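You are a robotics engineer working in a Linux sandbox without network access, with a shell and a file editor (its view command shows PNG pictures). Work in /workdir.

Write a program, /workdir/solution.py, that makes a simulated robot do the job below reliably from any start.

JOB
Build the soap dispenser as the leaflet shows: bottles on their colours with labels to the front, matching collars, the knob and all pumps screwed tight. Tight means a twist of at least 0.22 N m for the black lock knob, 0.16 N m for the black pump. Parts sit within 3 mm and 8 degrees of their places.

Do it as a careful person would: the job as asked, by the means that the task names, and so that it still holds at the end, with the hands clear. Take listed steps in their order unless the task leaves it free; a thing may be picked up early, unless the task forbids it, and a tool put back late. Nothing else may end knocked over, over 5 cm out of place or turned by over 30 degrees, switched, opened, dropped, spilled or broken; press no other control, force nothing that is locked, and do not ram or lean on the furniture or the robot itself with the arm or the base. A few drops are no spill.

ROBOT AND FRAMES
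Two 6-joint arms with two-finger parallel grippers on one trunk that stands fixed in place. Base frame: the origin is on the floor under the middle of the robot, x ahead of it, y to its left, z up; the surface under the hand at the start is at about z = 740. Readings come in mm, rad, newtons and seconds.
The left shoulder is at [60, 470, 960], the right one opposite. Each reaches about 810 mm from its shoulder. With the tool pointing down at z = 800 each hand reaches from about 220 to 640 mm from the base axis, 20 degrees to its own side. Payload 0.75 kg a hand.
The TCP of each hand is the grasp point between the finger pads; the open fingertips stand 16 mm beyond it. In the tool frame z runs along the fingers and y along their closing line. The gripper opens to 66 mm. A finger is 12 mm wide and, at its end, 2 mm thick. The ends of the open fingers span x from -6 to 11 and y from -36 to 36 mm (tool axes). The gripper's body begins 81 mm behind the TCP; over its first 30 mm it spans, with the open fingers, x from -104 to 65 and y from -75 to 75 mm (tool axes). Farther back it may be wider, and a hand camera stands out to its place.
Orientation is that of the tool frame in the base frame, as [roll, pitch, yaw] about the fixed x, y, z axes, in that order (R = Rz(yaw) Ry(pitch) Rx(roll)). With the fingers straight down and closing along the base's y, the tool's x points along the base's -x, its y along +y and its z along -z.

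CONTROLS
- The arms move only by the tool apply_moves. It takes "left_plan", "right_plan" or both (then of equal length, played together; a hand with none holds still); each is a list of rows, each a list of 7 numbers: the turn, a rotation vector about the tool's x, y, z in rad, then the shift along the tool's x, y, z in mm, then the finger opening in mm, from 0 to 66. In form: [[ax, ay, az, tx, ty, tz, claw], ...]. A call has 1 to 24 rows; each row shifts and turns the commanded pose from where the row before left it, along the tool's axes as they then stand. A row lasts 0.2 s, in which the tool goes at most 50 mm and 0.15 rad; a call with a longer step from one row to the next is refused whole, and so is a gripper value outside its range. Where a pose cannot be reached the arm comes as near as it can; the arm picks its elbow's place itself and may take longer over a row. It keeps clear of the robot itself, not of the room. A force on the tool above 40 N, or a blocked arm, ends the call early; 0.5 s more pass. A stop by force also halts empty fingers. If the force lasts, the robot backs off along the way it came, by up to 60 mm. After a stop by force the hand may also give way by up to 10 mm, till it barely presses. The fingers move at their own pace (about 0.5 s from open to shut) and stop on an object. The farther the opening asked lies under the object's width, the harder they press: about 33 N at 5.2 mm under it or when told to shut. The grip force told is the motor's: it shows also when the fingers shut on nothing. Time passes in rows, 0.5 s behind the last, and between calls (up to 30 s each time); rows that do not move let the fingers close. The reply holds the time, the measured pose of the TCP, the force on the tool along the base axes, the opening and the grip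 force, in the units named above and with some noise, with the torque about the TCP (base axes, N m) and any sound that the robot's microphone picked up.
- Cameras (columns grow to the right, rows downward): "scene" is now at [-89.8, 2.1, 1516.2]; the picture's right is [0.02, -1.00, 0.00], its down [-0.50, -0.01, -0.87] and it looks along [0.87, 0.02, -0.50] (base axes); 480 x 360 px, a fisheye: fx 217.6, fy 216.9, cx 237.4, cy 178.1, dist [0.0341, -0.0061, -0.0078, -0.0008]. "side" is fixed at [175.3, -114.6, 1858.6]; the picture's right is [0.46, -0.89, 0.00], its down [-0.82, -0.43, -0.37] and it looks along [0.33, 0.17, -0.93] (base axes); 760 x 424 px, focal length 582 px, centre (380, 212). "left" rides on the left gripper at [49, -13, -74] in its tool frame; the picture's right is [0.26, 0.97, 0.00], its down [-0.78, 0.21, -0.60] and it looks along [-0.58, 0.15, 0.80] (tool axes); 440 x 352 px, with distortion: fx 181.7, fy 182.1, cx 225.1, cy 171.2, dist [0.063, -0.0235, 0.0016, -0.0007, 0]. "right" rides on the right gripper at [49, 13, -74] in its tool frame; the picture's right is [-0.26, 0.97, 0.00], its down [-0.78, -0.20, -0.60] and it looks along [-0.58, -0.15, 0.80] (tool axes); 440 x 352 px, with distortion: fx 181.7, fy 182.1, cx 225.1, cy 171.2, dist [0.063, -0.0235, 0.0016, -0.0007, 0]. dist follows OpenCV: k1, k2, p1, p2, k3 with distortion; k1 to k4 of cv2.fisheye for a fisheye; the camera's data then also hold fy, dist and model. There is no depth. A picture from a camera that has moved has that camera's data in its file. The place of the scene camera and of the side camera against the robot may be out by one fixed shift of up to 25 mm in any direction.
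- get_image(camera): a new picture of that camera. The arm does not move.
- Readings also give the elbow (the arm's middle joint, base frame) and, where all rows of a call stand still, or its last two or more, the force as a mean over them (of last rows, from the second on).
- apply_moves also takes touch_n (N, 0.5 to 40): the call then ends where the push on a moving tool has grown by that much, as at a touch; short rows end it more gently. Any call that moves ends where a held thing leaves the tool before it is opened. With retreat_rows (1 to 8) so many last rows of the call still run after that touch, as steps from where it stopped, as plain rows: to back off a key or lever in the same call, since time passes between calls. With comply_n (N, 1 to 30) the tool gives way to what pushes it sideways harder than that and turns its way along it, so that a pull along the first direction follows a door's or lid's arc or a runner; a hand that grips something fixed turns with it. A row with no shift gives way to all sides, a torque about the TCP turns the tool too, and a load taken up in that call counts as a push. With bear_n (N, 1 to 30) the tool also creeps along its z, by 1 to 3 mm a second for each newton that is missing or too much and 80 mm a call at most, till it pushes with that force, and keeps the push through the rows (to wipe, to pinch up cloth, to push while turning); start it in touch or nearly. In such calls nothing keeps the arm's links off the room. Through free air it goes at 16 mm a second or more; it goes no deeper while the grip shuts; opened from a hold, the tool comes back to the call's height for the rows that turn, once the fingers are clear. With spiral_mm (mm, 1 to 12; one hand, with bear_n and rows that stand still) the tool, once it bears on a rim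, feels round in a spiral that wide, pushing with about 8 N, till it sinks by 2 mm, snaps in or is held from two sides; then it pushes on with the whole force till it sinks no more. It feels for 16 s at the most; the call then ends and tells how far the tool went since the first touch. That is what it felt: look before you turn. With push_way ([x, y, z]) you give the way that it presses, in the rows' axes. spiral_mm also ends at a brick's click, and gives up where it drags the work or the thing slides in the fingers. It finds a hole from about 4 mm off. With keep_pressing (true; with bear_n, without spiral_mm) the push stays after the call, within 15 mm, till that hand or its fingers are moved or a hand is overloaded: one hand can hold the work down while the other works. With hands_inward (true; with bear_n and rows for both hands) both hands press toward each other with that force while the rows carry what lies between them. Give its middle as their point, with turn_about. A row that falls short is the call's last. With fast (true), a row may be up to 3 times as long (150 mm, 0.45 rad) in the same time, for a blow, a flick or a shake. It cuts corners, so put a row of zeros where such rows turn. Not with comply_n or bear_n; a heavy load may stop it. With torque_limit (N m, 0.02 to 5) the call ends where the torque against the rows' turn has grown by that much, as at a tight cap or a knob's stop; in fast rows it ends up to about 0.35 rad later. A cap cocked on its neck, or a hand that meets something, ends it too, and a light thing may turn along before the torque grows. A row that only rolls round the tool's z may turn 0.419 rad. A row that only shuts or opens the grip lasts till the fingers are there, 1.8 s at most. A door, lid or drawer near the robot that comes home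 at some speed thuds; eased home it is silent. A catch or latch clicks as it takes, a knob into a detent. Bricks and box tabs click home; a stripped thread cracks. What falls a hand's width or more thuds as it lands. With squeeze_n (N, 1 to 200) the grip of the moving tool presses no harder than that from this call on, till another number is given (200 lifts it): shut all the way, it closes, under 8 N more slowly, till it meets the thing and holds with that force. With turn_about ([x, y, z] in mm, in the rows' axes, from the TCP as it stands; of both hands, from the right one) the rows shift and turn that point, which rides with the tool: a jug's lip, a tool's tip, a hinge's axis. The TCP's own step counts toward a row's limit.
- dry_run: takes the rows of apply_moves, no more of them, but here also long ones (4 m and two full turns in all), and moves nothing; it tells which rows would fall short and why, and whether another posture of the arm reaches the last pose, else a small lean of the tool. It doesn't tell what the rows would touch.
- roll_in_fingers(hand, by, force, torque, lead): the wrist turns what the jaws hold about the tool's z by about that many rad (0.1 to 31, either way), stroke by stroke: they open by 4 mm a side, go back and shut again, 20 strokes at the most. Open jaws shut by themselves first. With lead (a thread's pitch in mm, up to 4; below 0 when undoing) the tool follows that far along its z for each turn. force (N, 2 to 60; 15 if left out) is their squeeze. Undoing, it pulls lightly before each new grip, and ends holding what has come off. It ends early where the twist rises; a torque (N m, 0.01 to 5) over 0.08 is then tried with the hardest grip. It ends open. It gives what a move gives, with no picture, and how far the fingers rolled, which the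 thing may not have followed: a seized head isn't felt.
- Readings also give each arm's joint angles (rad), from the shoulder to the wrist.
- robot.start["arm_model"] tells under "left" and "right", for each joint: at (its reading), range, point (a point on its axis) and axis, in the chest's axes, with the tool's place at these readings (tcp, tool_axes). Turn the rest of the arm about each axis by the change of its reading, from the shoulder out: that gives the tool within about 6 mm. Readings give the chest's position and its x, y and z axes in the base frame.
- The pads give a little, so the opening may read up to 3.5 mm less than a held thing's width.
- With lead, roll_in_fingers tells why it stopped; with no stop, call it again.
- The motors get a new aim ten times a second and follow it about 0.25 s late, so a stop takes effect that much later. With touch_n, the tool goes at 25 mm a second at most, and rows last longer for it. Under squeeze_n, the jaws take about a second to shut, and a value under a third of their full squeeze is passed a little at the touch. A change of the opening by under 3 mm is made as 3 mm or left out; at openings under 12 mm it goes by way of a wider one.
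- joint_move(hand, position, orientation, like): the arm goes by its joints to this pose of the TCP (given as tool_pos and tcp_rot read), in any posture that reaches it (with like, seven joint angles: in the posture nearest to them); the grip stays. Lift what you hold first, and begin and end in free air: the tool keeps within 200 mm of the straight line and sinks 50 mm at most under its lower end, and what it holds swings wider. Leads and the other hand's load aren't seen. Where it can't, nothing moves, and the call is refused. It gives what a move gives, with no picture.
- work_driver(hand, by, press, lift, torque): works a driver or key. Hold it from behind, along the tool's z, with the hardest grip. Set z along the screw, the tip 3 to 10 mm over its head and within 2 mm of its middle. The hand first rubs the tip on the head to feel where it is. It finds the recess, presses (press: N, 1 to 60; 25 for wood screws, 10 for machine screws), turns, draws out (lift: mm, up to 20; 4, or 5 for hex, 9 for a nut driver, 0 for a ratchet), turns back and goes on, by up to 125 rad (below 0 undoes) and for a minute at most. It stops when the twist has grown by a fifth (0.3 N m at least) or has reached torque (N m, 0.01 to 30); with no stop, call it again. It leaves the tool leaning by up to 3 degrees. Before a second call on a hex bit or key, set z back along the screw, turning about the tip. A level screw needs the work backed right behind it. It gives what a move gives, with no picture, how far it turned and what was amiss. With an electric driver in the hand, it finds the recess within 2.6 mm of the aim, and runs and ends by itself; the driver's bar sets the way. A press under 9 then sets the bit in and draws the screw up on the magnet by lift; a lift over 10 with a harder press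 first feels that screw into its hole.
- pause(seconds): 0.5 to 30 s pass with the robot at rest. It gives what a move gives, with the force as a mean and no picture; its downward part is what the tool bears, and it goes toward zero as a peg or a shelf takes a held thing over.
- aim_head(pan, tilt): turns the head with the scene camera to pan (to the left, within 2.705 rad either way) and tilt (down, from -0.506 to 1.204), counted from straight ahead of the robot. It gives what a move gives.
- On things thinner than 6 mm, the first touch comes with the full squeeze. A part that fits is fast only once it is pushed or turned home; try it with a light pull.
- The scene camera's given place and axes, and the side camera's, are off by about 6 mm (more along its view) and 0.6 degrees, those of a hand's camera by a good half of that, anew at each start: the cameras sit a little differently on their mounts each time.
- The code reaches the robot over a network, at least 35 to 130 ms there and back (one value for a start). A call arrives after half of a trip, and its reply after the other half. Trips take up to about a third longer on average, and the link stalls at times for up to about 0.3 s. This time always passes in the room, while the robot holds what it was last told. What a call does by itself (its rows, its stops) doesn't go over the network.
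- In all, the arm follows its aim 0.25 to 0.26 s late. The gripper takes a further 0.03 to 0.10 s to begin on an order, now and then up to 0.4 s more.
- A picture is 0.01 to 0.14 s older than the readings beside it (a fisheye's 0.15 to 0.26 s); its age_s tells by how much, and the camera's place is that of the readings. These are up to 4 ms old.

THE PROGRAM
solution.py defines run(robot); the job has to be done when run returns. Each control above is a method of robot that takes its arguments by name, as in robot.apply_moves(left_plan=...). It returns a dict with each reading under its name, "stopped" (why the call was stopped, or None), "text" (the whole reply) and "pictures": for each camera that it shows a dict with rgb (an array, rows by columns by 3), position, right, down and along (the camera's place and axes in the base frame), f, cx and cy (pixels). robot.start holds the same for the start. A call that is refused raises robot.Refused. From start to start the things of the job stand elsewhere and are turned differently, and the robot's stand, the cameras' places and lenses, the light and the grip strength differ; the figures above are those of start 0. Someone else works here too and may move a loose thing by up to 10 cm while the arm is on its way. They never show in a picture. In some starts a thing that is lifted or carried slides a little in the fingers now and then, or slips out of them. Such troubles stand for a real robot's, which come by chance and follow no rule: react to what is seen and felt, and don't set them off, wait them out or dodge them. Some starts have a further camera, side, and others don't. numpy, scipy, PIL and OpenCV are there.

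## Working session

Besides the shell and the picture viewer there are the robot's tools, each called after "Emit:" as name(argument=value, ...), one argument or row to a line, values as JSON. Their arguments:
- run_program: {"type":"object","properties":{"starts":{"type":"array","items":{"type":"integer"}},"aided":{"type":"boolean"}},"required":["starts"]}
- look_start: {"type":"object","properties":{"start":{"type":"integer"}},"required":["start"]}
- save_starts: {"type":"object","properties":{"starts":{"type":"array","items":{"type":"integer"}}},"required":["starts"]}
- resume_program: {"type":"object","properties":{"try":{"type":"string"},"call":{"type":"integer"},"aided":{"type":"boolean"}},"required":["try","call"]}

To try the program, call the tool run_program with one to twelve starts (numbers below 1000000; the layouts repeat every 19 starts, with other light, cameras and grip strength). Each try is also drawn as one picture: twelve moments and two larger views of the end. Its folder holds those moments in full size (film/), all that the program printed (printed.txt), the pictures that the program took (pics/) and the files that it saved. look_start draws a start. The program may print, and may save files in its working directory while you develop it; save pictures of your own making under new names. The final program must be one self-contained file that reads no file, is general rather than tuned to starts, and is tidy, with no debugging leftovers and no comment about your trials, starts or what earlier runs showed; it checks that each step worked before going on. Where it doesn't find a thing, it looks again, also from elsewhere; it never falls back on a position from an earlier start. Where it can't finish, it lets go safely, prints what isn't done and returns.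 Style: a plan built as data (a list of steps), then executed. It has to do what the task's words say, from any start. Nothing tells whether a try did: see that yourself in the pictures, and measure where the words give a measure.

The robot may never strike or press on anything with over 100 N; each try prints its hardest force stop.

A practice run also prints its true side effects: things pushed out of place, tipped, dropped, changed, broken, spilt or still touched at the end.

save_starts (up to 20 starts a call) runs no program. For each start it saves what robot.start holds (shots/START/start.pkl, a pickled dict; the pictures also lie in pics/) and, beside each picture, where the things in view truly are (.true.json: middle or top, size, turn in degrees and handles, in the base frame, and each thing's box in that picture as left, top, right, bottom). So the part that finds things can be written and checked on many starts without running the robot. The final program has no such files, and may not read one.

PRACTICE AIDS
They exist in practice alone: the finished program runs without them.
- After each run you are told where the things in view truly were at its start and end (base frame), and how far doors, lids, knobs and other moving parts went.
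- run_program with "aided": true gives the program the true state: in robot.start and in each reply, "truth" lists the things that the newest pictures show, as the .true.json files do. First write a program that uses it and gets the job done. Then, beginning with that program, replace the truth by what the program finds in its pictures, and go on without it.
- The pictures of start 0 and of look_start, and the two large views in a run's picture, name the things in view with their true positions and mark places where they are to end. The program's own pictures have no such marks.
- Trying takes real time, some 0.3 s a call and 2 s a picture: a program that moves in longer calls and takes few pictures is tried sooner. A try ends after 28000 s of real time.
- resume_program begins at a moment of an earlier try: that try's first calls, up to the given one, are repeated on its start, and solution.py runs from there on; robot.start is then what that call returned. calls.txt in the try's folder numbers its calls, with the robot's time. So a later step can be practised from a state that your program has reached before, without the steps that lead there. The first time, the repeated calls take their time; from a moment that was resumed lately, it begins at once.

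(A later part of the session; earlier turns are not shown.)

```bash
cd /workdir; wc -l src/*.py; ls runs | tail -12; cat src/80_steps.py
```

```text
   178 src/10_math.py
   213 src/20_motion.py
   189 src/30_shapes.py
   127 src/40_belief.py
   309 src/50_vision.py
   202 src/55_search.py
   216 src/60_planning.py
   173 src/70_cell.py
   357 src/80_steps.py
    81 src/90_run.py
  2045 total
032_start93
032_start94
033_start76
033_start85
034_start103
034_start109
034_start110
034_start112
034_start113
034_start95
034_start96
034_start99


# ---------------------------------------------------------------- taking and putting

HOVER = 8.0
HEMMED_IN = 8.0  # the cost of a grip from which a part had better lie elsewhere
PECKS = 18


def survey(cell, step):
    """Finds every thing of the job, and with that the offsets of both arms."""
    cell.link.call("aim_head", pan=0.0, tilt=0.95)
    for arm in cell.arms.values():
        arm.take_command()
        cell.park(arm)
    cell.look_over()
    while cell.unseen:
        side, x, y, yaw = cell.unseen.pop(0)
        cell.look_at(patch(x, y, 130), [side], cell.things, yaw=yaw, distances=(240, 310))
    for thing in cell.things:
        if thing.kind in LOOKOUTS and thing.kind != "leaflet":
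            cell.seek(thing)
    feet = np.vstack([apply(thing.pose(), thing.shape.skin) for thing in cell.things if thing.kind in LOOKOUTS and thing.known])
    cell.ground = cv2.convexHull(feet[feet[:, 2] < TABLE + 20, :2].astype(np.float32))
    return True


def aim(cell, arm, goal, point, within):
    """Moves and looks by turns till a point of the tool hovers a short dip above a goal that follows the belief."""
    for _ in range(3):
        arm.settle(goal(), point, 4.0, HOVER, 4.0)
        cell.look(arm)
        off, turn = arm.miss(goal(), point)
        if off < 5 and turn < 0.03:
            break
    arm.settle(goal(), point, within, HOVER, 4.0)


def holds(arm, thing):
    return abs(arm.width() + 1 - thing.handling.width) < 4.5


def lift(arm, thing, rise):
    """Raises a part that has just been gripped; one that lies under the robot's platform is drawn out first."""
    tool, under = arm.pose(), PLATFORM_EDGE + 12 - apply(thing.pose(), thing.shape.skin)[:, 0].min()
    if under > 0:
        tool = shifted(tool, (under, 0, 7))
        if not arm.follow(arm.line(lifted(arm.pose(), 7), 10.0) + arm.line(tool, 10.0, lifted(arm.pose(), 7)), free=False):
            return False
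    return arm.go(within_reach(arm.side, lifted(tool, rise)), 15.0, free=False)


def take(cell, thing, move):
    """Comes at a part from behind the grasp, looking as it goes, grips it and lifts it."""
    if move.cost == np.inf:
        cell.inspect(thing)
        raise Trouble(f"no hand can get at the {thing.kind}")
    arm, handling, grasp, planned = move.arm, move.handling, move.grasp, thing.pose() @ move.grasp

    def check_place():
        distance, turn = apart(thing.pose() @ grasp, planned)
        if thing.astray or distance > 20 or turn > 0.25 or thing.shape is SHAPES[thing.kind] and thing.kind in LABELLED:
            raise Trouble(f"the {thing.kind} is not as it was seen")

    def short_of_it(distance):
        """A leaning hand keeps a little above its line, as it may sag."""
        return lifted(backed(thing.pose() @ grasp, distance), 7 * norm(planned[:2, 2]))

    arm.claw, thing.handling, cell.tried = handling.opening, handling, (arm, planned)
    cell.travel(arm, within_reach(arm.side, short_of_it(STANDOFF)))
    if thing not in cell.look(arm):
        thing.astray = True
    check_place()
    if not arm.go(short_of_it(8), 16.0):
        thing.doubt(thing.slack)
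        raise Trouble(f"the hand was stopped short of the {thing.kind}")
    cell.look(arm)
    check_place()
    arm.settle(thing.pose() @ grasp, (0, 0, handling.depth), slack=1.5)
    arm.grip(0)
    if thing.carrier:
        thing.carrier.doubt(JOSTLED)
    if not holds(arm, thing):
        thing.doubt(thing.slack)
        raise Trouble(f"the fingers missed the {thing.kind}")
    for other in cell.things:
        if other.carrier is thing:
            other.put(other.pose(), SURE)
    rise = 110 if thing.carrier or thing.kind == "pump" else 45
    aside = apply(inverse(arm.pose()) @ thing.pose(), handling.pinch)[1] * arm.pose()[:3, 1]
    thing.put(shifted(thing.pose(), -aside), GRIPPED, arm.hand)
    if not lift(arm, thing, rise):
        raise Trouble(f"the {thing.kind} did not come up")
    cell.look(arm)
    if thing.astray:
        raise Trouble(f"the {thing.kind} is not seen in the fingers")


def lower(arm, point, rim, spacing):
    """Dips a point of the tool past the level of a rim, pecking along a spiral where the part catches; tells whether it got past."""
    goal = forward(arm.side, arm.dipped(arm.joints(), point, rim))
    for _ in range(2):
        if arm.level(point) > rim + 5:
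            arm.dip(point, rim + 2.5, free=True)
    if arm.level(point) > rim - 2.5:
        arm.dip(point, rim - 8)
    caught = np.inf
    for k in range(1, PECKS):
        caught = min(caught, arm.level(point))
        if caught < rim - 2.5 or arm.width() < 3:
            break
        arm.dip(point, caught + 5, free=True)
        aside = spun(shifted(goal, spacing * k ** 0.5 * rz(2.4 * k)[:, 0]), apply(goal, point), 0.008 * k ** 0.5 * np.sin(1.7 * k))
        arm.dip(point, caught - 8, first=[arm.trimmed(aside, point)] * 2)
    return arm.level(point) < rim - 2.5


def put(cell, thing, move):
    """Lowers a held part past each rim onto its seat, and lets go of it."""
    arm, carrier, rims = move.arm, move.seats.carrier, move.seats.rims

    def seat():
        return carrier.pose() @ move.seat if carrier else move.seat

    def height():
        return thing.pose()[2, 3] - seat()[2, 3]

    def check_grip():
        if not holds(arm, thing):
            raise Trouble(f"the {thing.kind} slipped out of the fingers")

    def goal(above):
        """The tool's pose that has the part above its seat, as long as the part hangs about as planned."""
        tool = lifted(seat(), above) @ inverse(thing.pose()) @ arm.pose()
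        check_grip()
        if thing.astray or apart(tool, seat() @ move.grasp)[1] > 0.25 or strain(arm, tool) == np.inf:
            raise Trouble(f"the {thing.kind} has shifted in the fingers")
        return tool

    cell.tried = arm, goal(0)
    cell.travel(arm, lifted(goal(0), max(rims, default=0) + 18))
    thing.doubt(0.5 * GRIPPED)
    shown = cell.look(arm)
    if carrier and not any(carrier in (other, other.carrier) for other in shown):
        cell.look_from_behind(arm)
    for passed, rim in zip((np.inf, *rims), rims):
        depth = (rims[-1] - rim) * (thing.kind == "pump")
        for attempt in range(3):
            check_grip()
            point = apply(inverse(arm.pose()) @ thing.pose(), (0, 0, depth))
            if attempt or passed > rim + 15:
                aim(cell, arm, lambda: goal(rim), point, 1.5 if depth else 0.5)
                check_grip()
            if lower(arm, point, seat()[2, 3] + rim + depth, 2.0 if depth else 0.65):
                break
            arm.dip(point, arm.level(point) + HOVER, free=True)
            thing.doubt(0.5 * GRIPPED)
        else:
            raise Trouble(f"the {thing.kind} catches on its way down")
    point = apply(inverse(arm.pose()), thing.pose()[:3, 3])
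    if height() > 8:
        arm.go(goal(2), 5.0, free=False)
    if height() > 1:
        arm.dip(point, seat()[2, 3] - 7)
    check_grip()
    thing.doubt(0.5 * GRIPPED)
    cell.look(arm)
    if height() > 4.5 or thing.pose()[:3, 2] @ seat()[:3, 2] < np.cos(0.2):
        raise Trouble(f"the {thing.kind} does not go all the way down")
    slack = PERCHED if carrier else STANDING if upright(seat()) else LYING
    if carrier:
        thing.put(seat(), SET_DOWN, carrier)
        carrier.doubt(JOSTLED)
    else:
        thing.put(shifted(seat(), (thing.pose() - seat())[:3, 3] * [1, 1, 0]), 0.4 * slack)
    thing.slack = slack
    arm.let_go(thing.handling.opening, 50)
    cell.confirm(thing, arm)


def note_fall(thing):
    thing.put(frame(rz(heading(thing.pose())), np.r_[thing.pose()[:2, 3], TABLE]), STANDING)
    thing.astray = thing.fallen = True


def set_aside(cell, thing):
    """Sets a held part down on a spare seat; where it hangs too askew for that, or is not seen, it is lowered there as it is."""
    arm, spares = cell.arms[thing.carrier.side], spare_seats(cell, thing)
    for move in (plan_move(cell, thing, spare, False) for spare in spares):
        if move.cost < np.inf and not thing.astray:
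            return put(cell, thing, move)
    spots = np.vstack([spare.poses[:, :3, 3] for spare in spares if not spare.carrier] or [[*thing.pose()[:2, 3], TABLE]])
    spot, skin = spots[np.argmin(norm(spots - thing.pose()[:3, 3]))], apply(thing.pose(), thing.shape.skin)
    goal = shifted(arm.pose(), spot - [*skin.mean(0)[:2], skin[:, 2].min()])
    cell.travel(arm, lifted(goal, 40))
    arm.go(within_reach(arm.side, goal), 10.0, free=False)
    note_fall(thing)
    arm.let_go(thing.handling.opening, 50)


def seated(thing, seats):
    """Where a part lies on one of the seats, that seat turned as the part is; else None."""
    error = inverse(seats.carrier.pose() @ seats.poses[0]) @ thing.pose()
    turn = norm(turn_of(error[:3, :3])) if len(seats.poses) == 1 else np.arccos(min(error[2, 2], 1))
    if norm(error[:2, 3]) < 4.5 and abs(error[2, 3]) < 3.5 and turn < np.radians(6):
        return thing.pose() @ inverse(error) @ frame(rz(heading(error) * (len(seats.poses) > 1)))
    return None


def fit_part(cell, step):
    """Tells whether a part is in its place on the stand; if not, brings it there, or to a spare seat on its way."""
    stand = cell.thing("stand")
    yaws = [0.0] if step.kind in (*LABELLED, "plate") else np.arange(12) * np.pi / 6
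    seats = Seats(stand, np.array([frame(rz(yaw), step.place) for yaw in yaws]), step.rims)
    loose = [thing for thing in cell.things if thing.kind == step.kind and not thing.fixed]
    thing = min(loose, key=lambda thing: (not thing.held, thing.carrier is not stand, thing.astray, thing.carrier is None))
    if not thing.held:
        cell.seek(thing)
        if thing.kind in LABELLED:
            cell.seek_label(thing)
        if seated(thing, seats) is not None:
            thing.put(seated(thing, seats), SEATED + TURNED * [0, 0, thing.kind == "pump", 0, 0, 0], stand)
            thing.fixed = stand.fixed = True
            return True
        take(cell, thing, plan_move(cell, thing, seats))
    move = plan_move(cell, thing, seats)
    put(cell, thing, move) if move.cost < np.inf and not thing.astray else set_aside(cell, thing)
    return False


def make_room(cell, step):
    """Tells whether the finished dispenser would leave each lying pump within reach; if not, moves one of them aside."""
    def grip(thing, *obstacles):
        return plan_move(cell, thing, Seats(None, thing.pose()[None], ()), False, obstacles)

    dispenser = fixture("dispenser", cell.thing("stand").pose())
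    for thing in cell.things:
        if thing.kind == step.kind and not thing.carrier and grip(thing, dispenser).cost > HEMMED_IN:
            cell.inspect(thing)
            cell.seek(thing)
            if grip(thing, dispenser).cost > grip(thing).cost + HEMMED_IN:
                take(cell, thing, grip(thing))
        if thing.held:
            set_aside(cell, thing)
            return False
    return True


# ---------------------------------------------------------------- screwing

# The grip's height on the part, its depth beyond the TCP and its width; mm a turn; rad and N m till the part is tight.
Thread = namedtuple("Thread", "pinch depth width pitch turn twist")
THREADS = {"knob": Thread(10.5, 11.0, 28.0, 1.25, 39.0, 0.22), "pump": Thread(38.0, 7.0, 23.0, 3.0, 12.7, 0.16)}
STROKE_LEANS = (0.0, 0.07, 0.14, 0.21, 0.28, 0.36, 0.45, 0.55, 0.65)
SLANT = 0.26  # how far from level the closing line may get in a stroke


def screwing_pose(thing, yaw, lean):
    R, thread = turned(lean) @ pointing(yaw), THREADS[thing.kind]
    return frame(R, thing.pose()[:3, 3] + (thread.pinch + 4 * norm(lean)) * UP - thread.depth * R[:, 2])


def plan_strokes(cell, thing, opening):
    """The arm and the lean (a turn off the upright) that allow the best strokes, and the yaws at which these end and begin."""
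    scenery, options = cell.scenery(thing), []
    for arm in cell.arms.values():
        bearing = np.arctan2(*(thing.pose()[:3, 3] - shoulder(arm.side))[[1, 0]])
        yaws = bearing + np.arange(-60, 61) * 0.05
        for lean in np.outer(STROKE_LEANS, -rz(bearing)[:, 1]):
            tools = np.array([screwing_pose(thing, yaw, lean) for yaw in yaws])
            usable = (np.maximum(strain(arm, tools), crowding(scenery, tools, opening + 4)) < 1.9) & (np.abs(tools[:, 2, 1]) < SLANT)
            for a, b in np.flatnonzero(np.diff(np.r_[0, usable, 0])).reshape(-1, 2):
                options.append(((yaws[b - 1] - yaws[a]) * (1 - norm(lean)) * (1 - 0.1 * arm.parked), arm, lean, yaws[a], yaws[b - 1]))
    if not options or max(option[0] for option in options) < 0.1:
        raise Trouble(f"no hand can turn the {thing.kind}")
    return max(options, key=lambda option: option[0])[1:]


class Stroke:
    """A clockwise turn of a hand round a screwed part, made by the last joint alone."""

    def __init__(self, arm, thing):
        self.arm, self.thing, self.joints, self.asked = arm, thing, arm.joints(), 0.0

    def on(self, angle, pace=0.4, **options):
        angles = np.linspace(self.asked, self.asked + angle, int(abs(angle) / pace - 1e-6) + 2)[1:]
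        free = self.arm.follow([self.joints + np.r_[np.zeros(5), SIDE[self.arm.side] * a] for a in angles], free=False, **options)
        self.asked = angles[-1] if free else self.made()
        return free

    def made(self):
        return SIDE[self.arm.side] * (self.arm.joints() - self.joints)[5]

    def turn(self):
        """How far the part has turned: as far as the closing line, seen from above."""
        first, last = (heading(tool @ frame(rz(np.pi / 2))) for tool in (forward(self.arm.side, self.joints), self.arm.pose()))
        return self.made() + wrap(first - last - self.made())

    def twist(self):
        return self.arm.twist_about(self.thing.pose()[:3, 3])

    def holds(self):
        return abs(self.arm.width() + 1 - THREADS[self.thing.kind].width) < 4.5

    def wring(self, span, idle, needed):
        """Adds twist in small steps; tells whether it has come to more than is needed."""
        twists = []
        while self.asked < span and len(twists) < 12 and self.holds():
            self.on(0.03)
            twists.append(self.twist() - idle)
            if twists[-1] > needed + 0.11 or len(twists) > 5 and min(twists[-4:]) > 1.05 * needed:
                return self.holds()
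        return False


def tighten(cell, step):
    """Screws the part at a place down, stroke by stroke, till it takes the twist."""
    stand, thread, spout = cell.thing("stand"), THREADS[step.kind], step.kind == "pump"
    place = apply(stand.pose(), step.place)
    thing = min((thing for thing in cell.things if thing.kind == step.kind and thing.fixed), key=lambda thing: norm(thing.pose()[:3, 3] - place))
    opening, idle, stopped_at = OPEN if spout else 46.0, [], None
    arm, lean, last, first = plan_strokes(cell, thing, opening)
    askew = np.clip((np.pi - first + last) / 2 + 0.2, 0.45, 1.1)
    for _ in range(int(3 * thread.turn / (first - last)) + 6):
        yaw = first - spout * max(0.0, (first - heading(thing.pose()) + np.pi / 2 + askew) % np.pi - 2 * askew)
        arm.claw = opening
        if stopped_at is None:
            cell.travel(arm, backed(screwing_pose(thing, yaw, lean), 45))
        else:
            Stroke(arm, thing).on(stopped_at - yaw)
        cell.look(arm)
        arm.settle(screwing_pose(thing, yaw, lean), (0, 0, thread.depth))
        arm.grip(0)
        stroke, span = Stroke(arm, thing), yaw - last
        if not stroke.holds():
            raise Trouble(f"the fingers missed the {thing.kind}")
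        brisk = np.clip(thread.turn - 0.7 - thing.turned, 0, span)
        free = brisk < 0.05 or stroke.on(brisk, torque_limit=1.3 * thread.twist + 0.7 * norm(lean))
        if free and brisk > 0.3:
            idle.append(stroke.twist())
        rest = np.clip(np.median(idle), 0.0, 0.16) if idle else 0.08
        while free and stroke.asked < span - 0.05 and stroke.twist() - rest < 0.7 * thread.twist:
            free = stroke.on(min(span - stroke.asked, 0.7), 0.06, torque_limit=thread.twist + 0.2 * norm(lean))
        tight = (not free or stroke.twist() - rest >= 0.7 * thread.twist) and stroke.wring(span + 0.1, rest, thread.twist)
        turn = stroke.turn()
        thing.turned, stopped_at = thing.turned + turn, yaw - stroke.made()
        thing.put(spun(lifted(thing.pose(), -turn * thread.pitch / (2 * np.pi)), thing.pose()[:3, 3], -turn), TURNED, stand)
        stand.doubt(JOSTLED)
        arm.let_go(opening, 50 if tight else 38 * spout)
        if tight:
            cell.look(arm)
            if thing.turned < 0.8 * thread.turn:
                raise Trouble(f"the {thing.kind} jams before it is down")
            return True
        if thing.turned > 1.15 * thread.turn + 3:
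            break
    raise Trouble(f"the {thing.kind} does not get tight")
```

```bash
cd /workdir; cat src/90_run.py src/70_cell.py
```

```text
# ---------------------------------------------------------------- the job

Step = namedtuple("Step", "action kind place rims words")
ATTEMPTS = 10


def build_plan(stand):
    """The leaflet's steps in its order; each arm starts with the pocket that is farthest from it."""
    rightward = sorted(COLOURS, key=lambda colour: -apply(stand.pose(), (POCKET_X[colour], 0, 0))[1])
    plan = [Step(make_room, "pump", None, (), "move the pumps clear of the stand")]
    plan += [Step(fit_part, f"{colour} bottle", (POCKET_X[colour], POCKET_Y, FLOOR), (15,), f"stand the {colour} bottle on its colour")
             for colour in reversed(rightward)]
    plan += [Step(fit_part, "plate", (0, POCKET_Y, SHOULDERS), (27, 18), "lay the lock plate over the necks"),
             Step(fit_part, "knob", (0, POST_Y, STUD_TOP - 6), (6,), "set the lock knob on the post"),
             Step(tighten, "knob", (0, POST_Y, PLATE_TOP), (), "screw the lock knob tight")]
    plan += [Step(fit_part, f"{colour} collar", (POCKET_X[colour], POCKET_Y, PLATE_TOP), (23,), f"put the {colour} collar on its bottle")
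             for colour in reversed(rightward)]
    for colour in rightward:
        neck = (POCKET_X[colour], POCKET_Y, NECK_TOP - 8)
        plan += [Step(fit_part, "pump", neck, (102, 31, 8), f"set a pump into the {colour} bottle"),
                 Step(tighten, "pump", neck, (), f"screw the pump of the {colour} bottle tight")]
    return plan


def recover(cell):
    """After trouble: notes what has left the fingers, and takes the hand out of its tight spot."""
    if cell.tried:
        cell.tried[0].shunned.append(cell.tried[1])
    for arm in cell.arms.values():
        held = cell.held_by(arm)
        if held and holds(arm, held):
            for _ in range(2):
                bottom = apply(held.pose(), held.shape.skin)[:, 2].min()
                arm.go(within_reach(arm.side, lifted(arm.pose(), np.clip(TABLE + 155 - bottom, 5, 120))), 12.0, free=False)
                held.doubt(2 * GRIPPED)
                cell.look(arm)
            continue
        if held:
            note_fall(held)
        if not arm.parked:
            arm.let_go(arm.claw or min(arm.width() + 24, OPEN), 50 if arm.pose()[2, 3] < CRUISE + 30 else 0)


def perform(cell, step):
    for _ in range(ATTEMPTS):
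        cell.tried = None
        try:
            if step.action(cell, step):
                return
        except Trouble as trouble:
            print(f"While trying to {step.words}: {trouble}.")
            recover(cell)
    raise Impasse(f"it was not possible to {step.words}")


def finish(cell):
    """Sets down what a hand still holds, and takes both hands away."""
    for arm in cell.arms.values():
        held = cell.held_by(arm)
        if held:
            set_aside(cell, held)
        cell.park(arm)


def run(robot):
    cell, plan = Cell(robot), None
    try:
        perform(cell, Step(survey, None, None, (), "find the things"))
        plan = build_plan(cell.thing("stand"))
        while plan:
            perform(cell, plan[0])
            plan.pop(0)
        print("The dispenser is built.")
    except (Impasse, Trouble, robot.Refused) as trouble:
        print(f"Giving up: {trouble}. Not done:", "; ".join(step.words for step in plan) if plan else "the whole job")
    try:
        finish(cell)
    except (Trouble, robot.Refused) as trouble:
        print(f"The hands could not be cleared: {trouble}.")


# ---------------------------------------------------------------- looking and moving

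LARGE = ("leaflet", "rack", *BOTTLES, "stand")
SMALL = ("plate", *COLLARS, "pump", "pump", "pump", "knob")
SURVEY_VIEWS = [("right", 470, -540, 0.0), ("right", 330, -300, 1.2), ("right", 500, -280, -0.6), ("right", 380, -70, 0.3),
                ("left", 300, 330, 0.6), ("left", 500, 300, -0.9), ("left", 340, 60, 1.2), ("left", 480, 60, 0.0)]


def patch(x, y, reach):
    """Points on a square of the table."""
    return np.mgrid[-1:1:5j, -1:1:5j, 0:1].reshape(3, -1).T * reach + [x, y, TABLE + 15]


class Cell:
    """The robot, and what it knows of the things on the table."""

    def __init__(self, robot):
        self.link, self.belief = Link(robot), Belief()
        self.arms = {side: Arm(self.link, side, self.belief) for side in SIDE}
        self.head, self.tried, self.ground, self.unseen = Camera(self.belief), None, None, list(SURVEY_VIEWS)
        self.things = [Thing(self.belief, kind) for kind in ("room", "rest", *LARGE, *SMALL)]
        self.thing("room").put(np.eye(4), SURE)
        for arm in self.arms.values():
            self.view_from(arm, robot.start["pictures"][arm.side])

    def thing(self, kind):
        return next(thing for thing in self.things if thing.kind == kind)

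    def held_by(self, arm):
        return next((thing for thing in self.things if thing.known and thing.carrier is arm.hand), None)

    def scenery(self, *without, more=()):
        """What a hand has to keep clear of; a wall may stand close beyond the outermost things."""
        things = [thing for thing in self.things if thing.known and not thing.held]
        ys = [thing.pose()[1, 3] for thing in things]
        walls = [fixture("wall", frame(p=(0, y, 0))) for y in (min(-725, min(ys) - 150), max(725, max(ys) + 150))]
        return Scenery([thing for thing in (*things, *walls, *more) if thing not in without])

    def view_from(self, arm, picture):
        arm.hand.note_posture()
        view = View(picture, arm.camera, arm.hand, arm.width())
        if arm.width() > OPEN - 1:
            arm.camera.mounted = arm.camera.mounted or fit_mount(view, self.belief)
            arm.camera.last_open_view = view
        return view

    def look_over(self):
        """Seeks the large things with the head's camera."""
        picture = self.link.call("get_image", camera="scene")["pictures"]["scene"]
        self.head.mount(picture, SCENE_CAMERA_DOUBT)
        view = View(picture, self.head)
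        found = [thing for thing in map(self.thing, LARGE) if not thing.known and search(view, thing, self.things, self.belief)]
        fit(view, found, self.things, self.belief)
        for thing in found:
            thing.doubt(0.4 * STANDING)

    def look(self, arm, seeking=()):
        """Brings the belief up to date from a picture of the hand's camera; gives the things that it confirms."""
        view = self.view_from(arm, self.link.call("get_image", camera=arm.side)["pictures"][arm.side])
        for thing in self.things:
            thing.sightings *= thing.found
            if thing.fixed and thing.carrier and thing.kind not in THREADS:
                self.belief.fade(thing.part, 0.7, 0.7 * SEATED)
        seen = observe(view, self.things, self.belief)
        for thing, (match, size) in seen.items():
            if match > 0.5 or size > 30 and (view.is_near(thing) or not thing.proven):
                asked = 0.65 if thing in seeking and thing.kind == "pump" else 0.35 if thing.proven or thing.held else 0.5
                thing.astray = match < asked and not thing.fixed
        missing = [thing for thing in self.things if thing.kind in LOOKOUTS and (thing.astray and thing in seen or thing in seeking)]
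        failed, new = set(), [thing for thing, (match, size) in seen.items()
                              if thing.held and match < 0.65 and size > 30 and search(view, thing, self.things, self.belief, so_far=match)]
        for thing in missing:
            if thing.kind not in failed and not thing.found and not thing.held:
                near = None if thing in seeking else thing.pose()[:3, 3]
                new.append(thing) if search(view, thing, self.things, self.belief, near) else failed.add(thing.kind)
        if new:
            seen.update(fit(view, new, self.things, self.belief))
        if self.thing("plate") in new and not self.thing("rest").known:
            self.thing("rest").put(lifted(self.thing("plate").pose(), -REST_TOP), SURE, self.thing("plate"))
        confirmed = [thing for thing, (match, size) in seen.items() if match > 0.5 and size >= 12]
        for thing in confirmed:
            thing.sightings += 1
            if thing.kind in LABELLED and not thing.fixed:
                note_label(view, thing, Scenery(self.things))
            if thing.kind == "pump" and not thing.held and view.is_near(thing, 320):
                note_spout(view, thing, self.things)
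        return confirmed

    def park(self, arm):
        if not arm.parked:
            self.move(arm, frame(pointing(0.6 * SIDE[arm.side]), (250, -580 * SIDE[arm.side], 1060)))
            arm.parked = True

    def travel(self, arm, goal):
        """Takes a hand to a goal through free air, with the other arm out of the way."""
        for other in self.arms.values():
            if other is not arm:
                self.park(other)
        arm.parked = False
        self.move(arm, goal)

    def move(self, arm, goal):
        held = self.held_by(arm)
        load = apply(inverse(arm.pose()) @ held.pose(), held.shape.skin) if held else np.zeros((0, 3))
        if not arm.follow(timed(arm.side, route(arm, self.scenery(), goal, load))):
            raise Trouble(f"the {arm.side} arm was stopped on its way")

    def look_at(self, points, sides=tuple(SIDE), seeking=(), **wishes):
        """Looks at points from the best viewpoint of the given arms."""
        options = [(cost + 0.7 * arm.parked, arm, tool) for side in sides if not self.held_by(self.arms[side])
                   for cost, arm, tool in viewpoints(self.arms[side], self.scenery(), points, **wishes)[:3]]
        for _, arm, tool in sorted(options, key=lambda option: option[0]):
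            arm.claw = OPEN
            with contextlib.suppress(NoWay):
                self.travel(arm, tool)
                return self.look(arm, seeking)
        return []

    def confirm(self, thing, arm):
        """Makes sure that a thing is where it is believed to be, from the hand's place or else from others."""
        if thing in self.look(arm):
            return
        for yaw in (None, 1.0, -1.0):
            if thing in self.look_at(apply(thing.pose(), thing.shape.skin[::7]), [arm.side], yaw=yaw):
                return
        thing.astray = True
        raise Trouble(f"the {thing.kind} is not where it should be")

    def look_from_behind(self, arm):
        """Draws a leaning hand back till its camera takes in what lies below it, looks, and returns."""
        tool = arm.pose()
        behind = shifted(tool, 30 * UP - 100 * unit(tool[:3, 2] * [1, 1, 0]))
        if strain(arm, behind) < np.inf:
            self.move(arm, behind)
            self.look(arm)
            self.move(arm, tool)

    def inspect(self, thing):
        """Looks at a thing closely, from three sides."""
        for yaw in (0.0, 1.0, -1.0):
            self.look_at(apply(thing.pose(), thing.shape.skin[::7]), seeking=[thing], yaw=yaw, distances=(130, 170))

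    def seek(self, thing):
        """Looks over the table, spot by spot and from several sides, till a thing is found and a second look bears that out."""
        rack = self.thing("rack")
        hints = [thing.pose()[:3, 3]] if thing.known else []
        if thing.kind == "pump" and rack.known:
            hints += [apply(rack.pose(), (x, 0, 0)) for x in (-150, 150, 0)]
        spots = [np.array([x, y, TABLE]) for x in (270, 430, 590) for y in range(-600, 601, 200)]
        spots = hints + sorted(spots, key=lambda spot: min(norm(spot - hint) for hint in hints or [spots[3]]))
        views = [(spot, yaw) for spot in hints for yaw in (0.0, 1.2, -1.2)] + [(spot, yaw) for yaw in (0.0, 1.2) for spot in spots]
        for spot, yaw in views:
            if thing.found and not thing.proven:
                thing.astray = thing not in self.look_at(apply(thing.pose(), thing.shape.skin[::7]), yaw=yaw)
            if thing.proven:
                return
            self.look_at(patch(*spot[:2], 90), seeking=[thing], yaw=yaw)
        if not thing.found:
            raise Impasse(f"the {thing.kind} was not found")

    def seek_label(self, bottle):
        """Looks at a bottle's unseen faces till the label's face is known."""
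        for attempt in range(5):
            if bottle.shape is LABELLED[bottle.kind]:
                return
            faces = [bottle.pose() @ frame(rz(k * np.pi / 2)) for k in range(4) if bottle.label_votes[k] > -0.6]
            faces = sorted(faces or [bottle.pose()], key=lambda face: -face[0, 1])
            face = faces[attempt // 2 % len(faces)]
            self.look_at(apply(face, LABEL_POINTS), facing=-face[:3, 1] @ rz(0.5 * (attempt % 2)))
        if bottle.shape is not LABELLED[bottle.kind]:
            raise Trouble(f"the label of the {bottle.kind} was not found")
```

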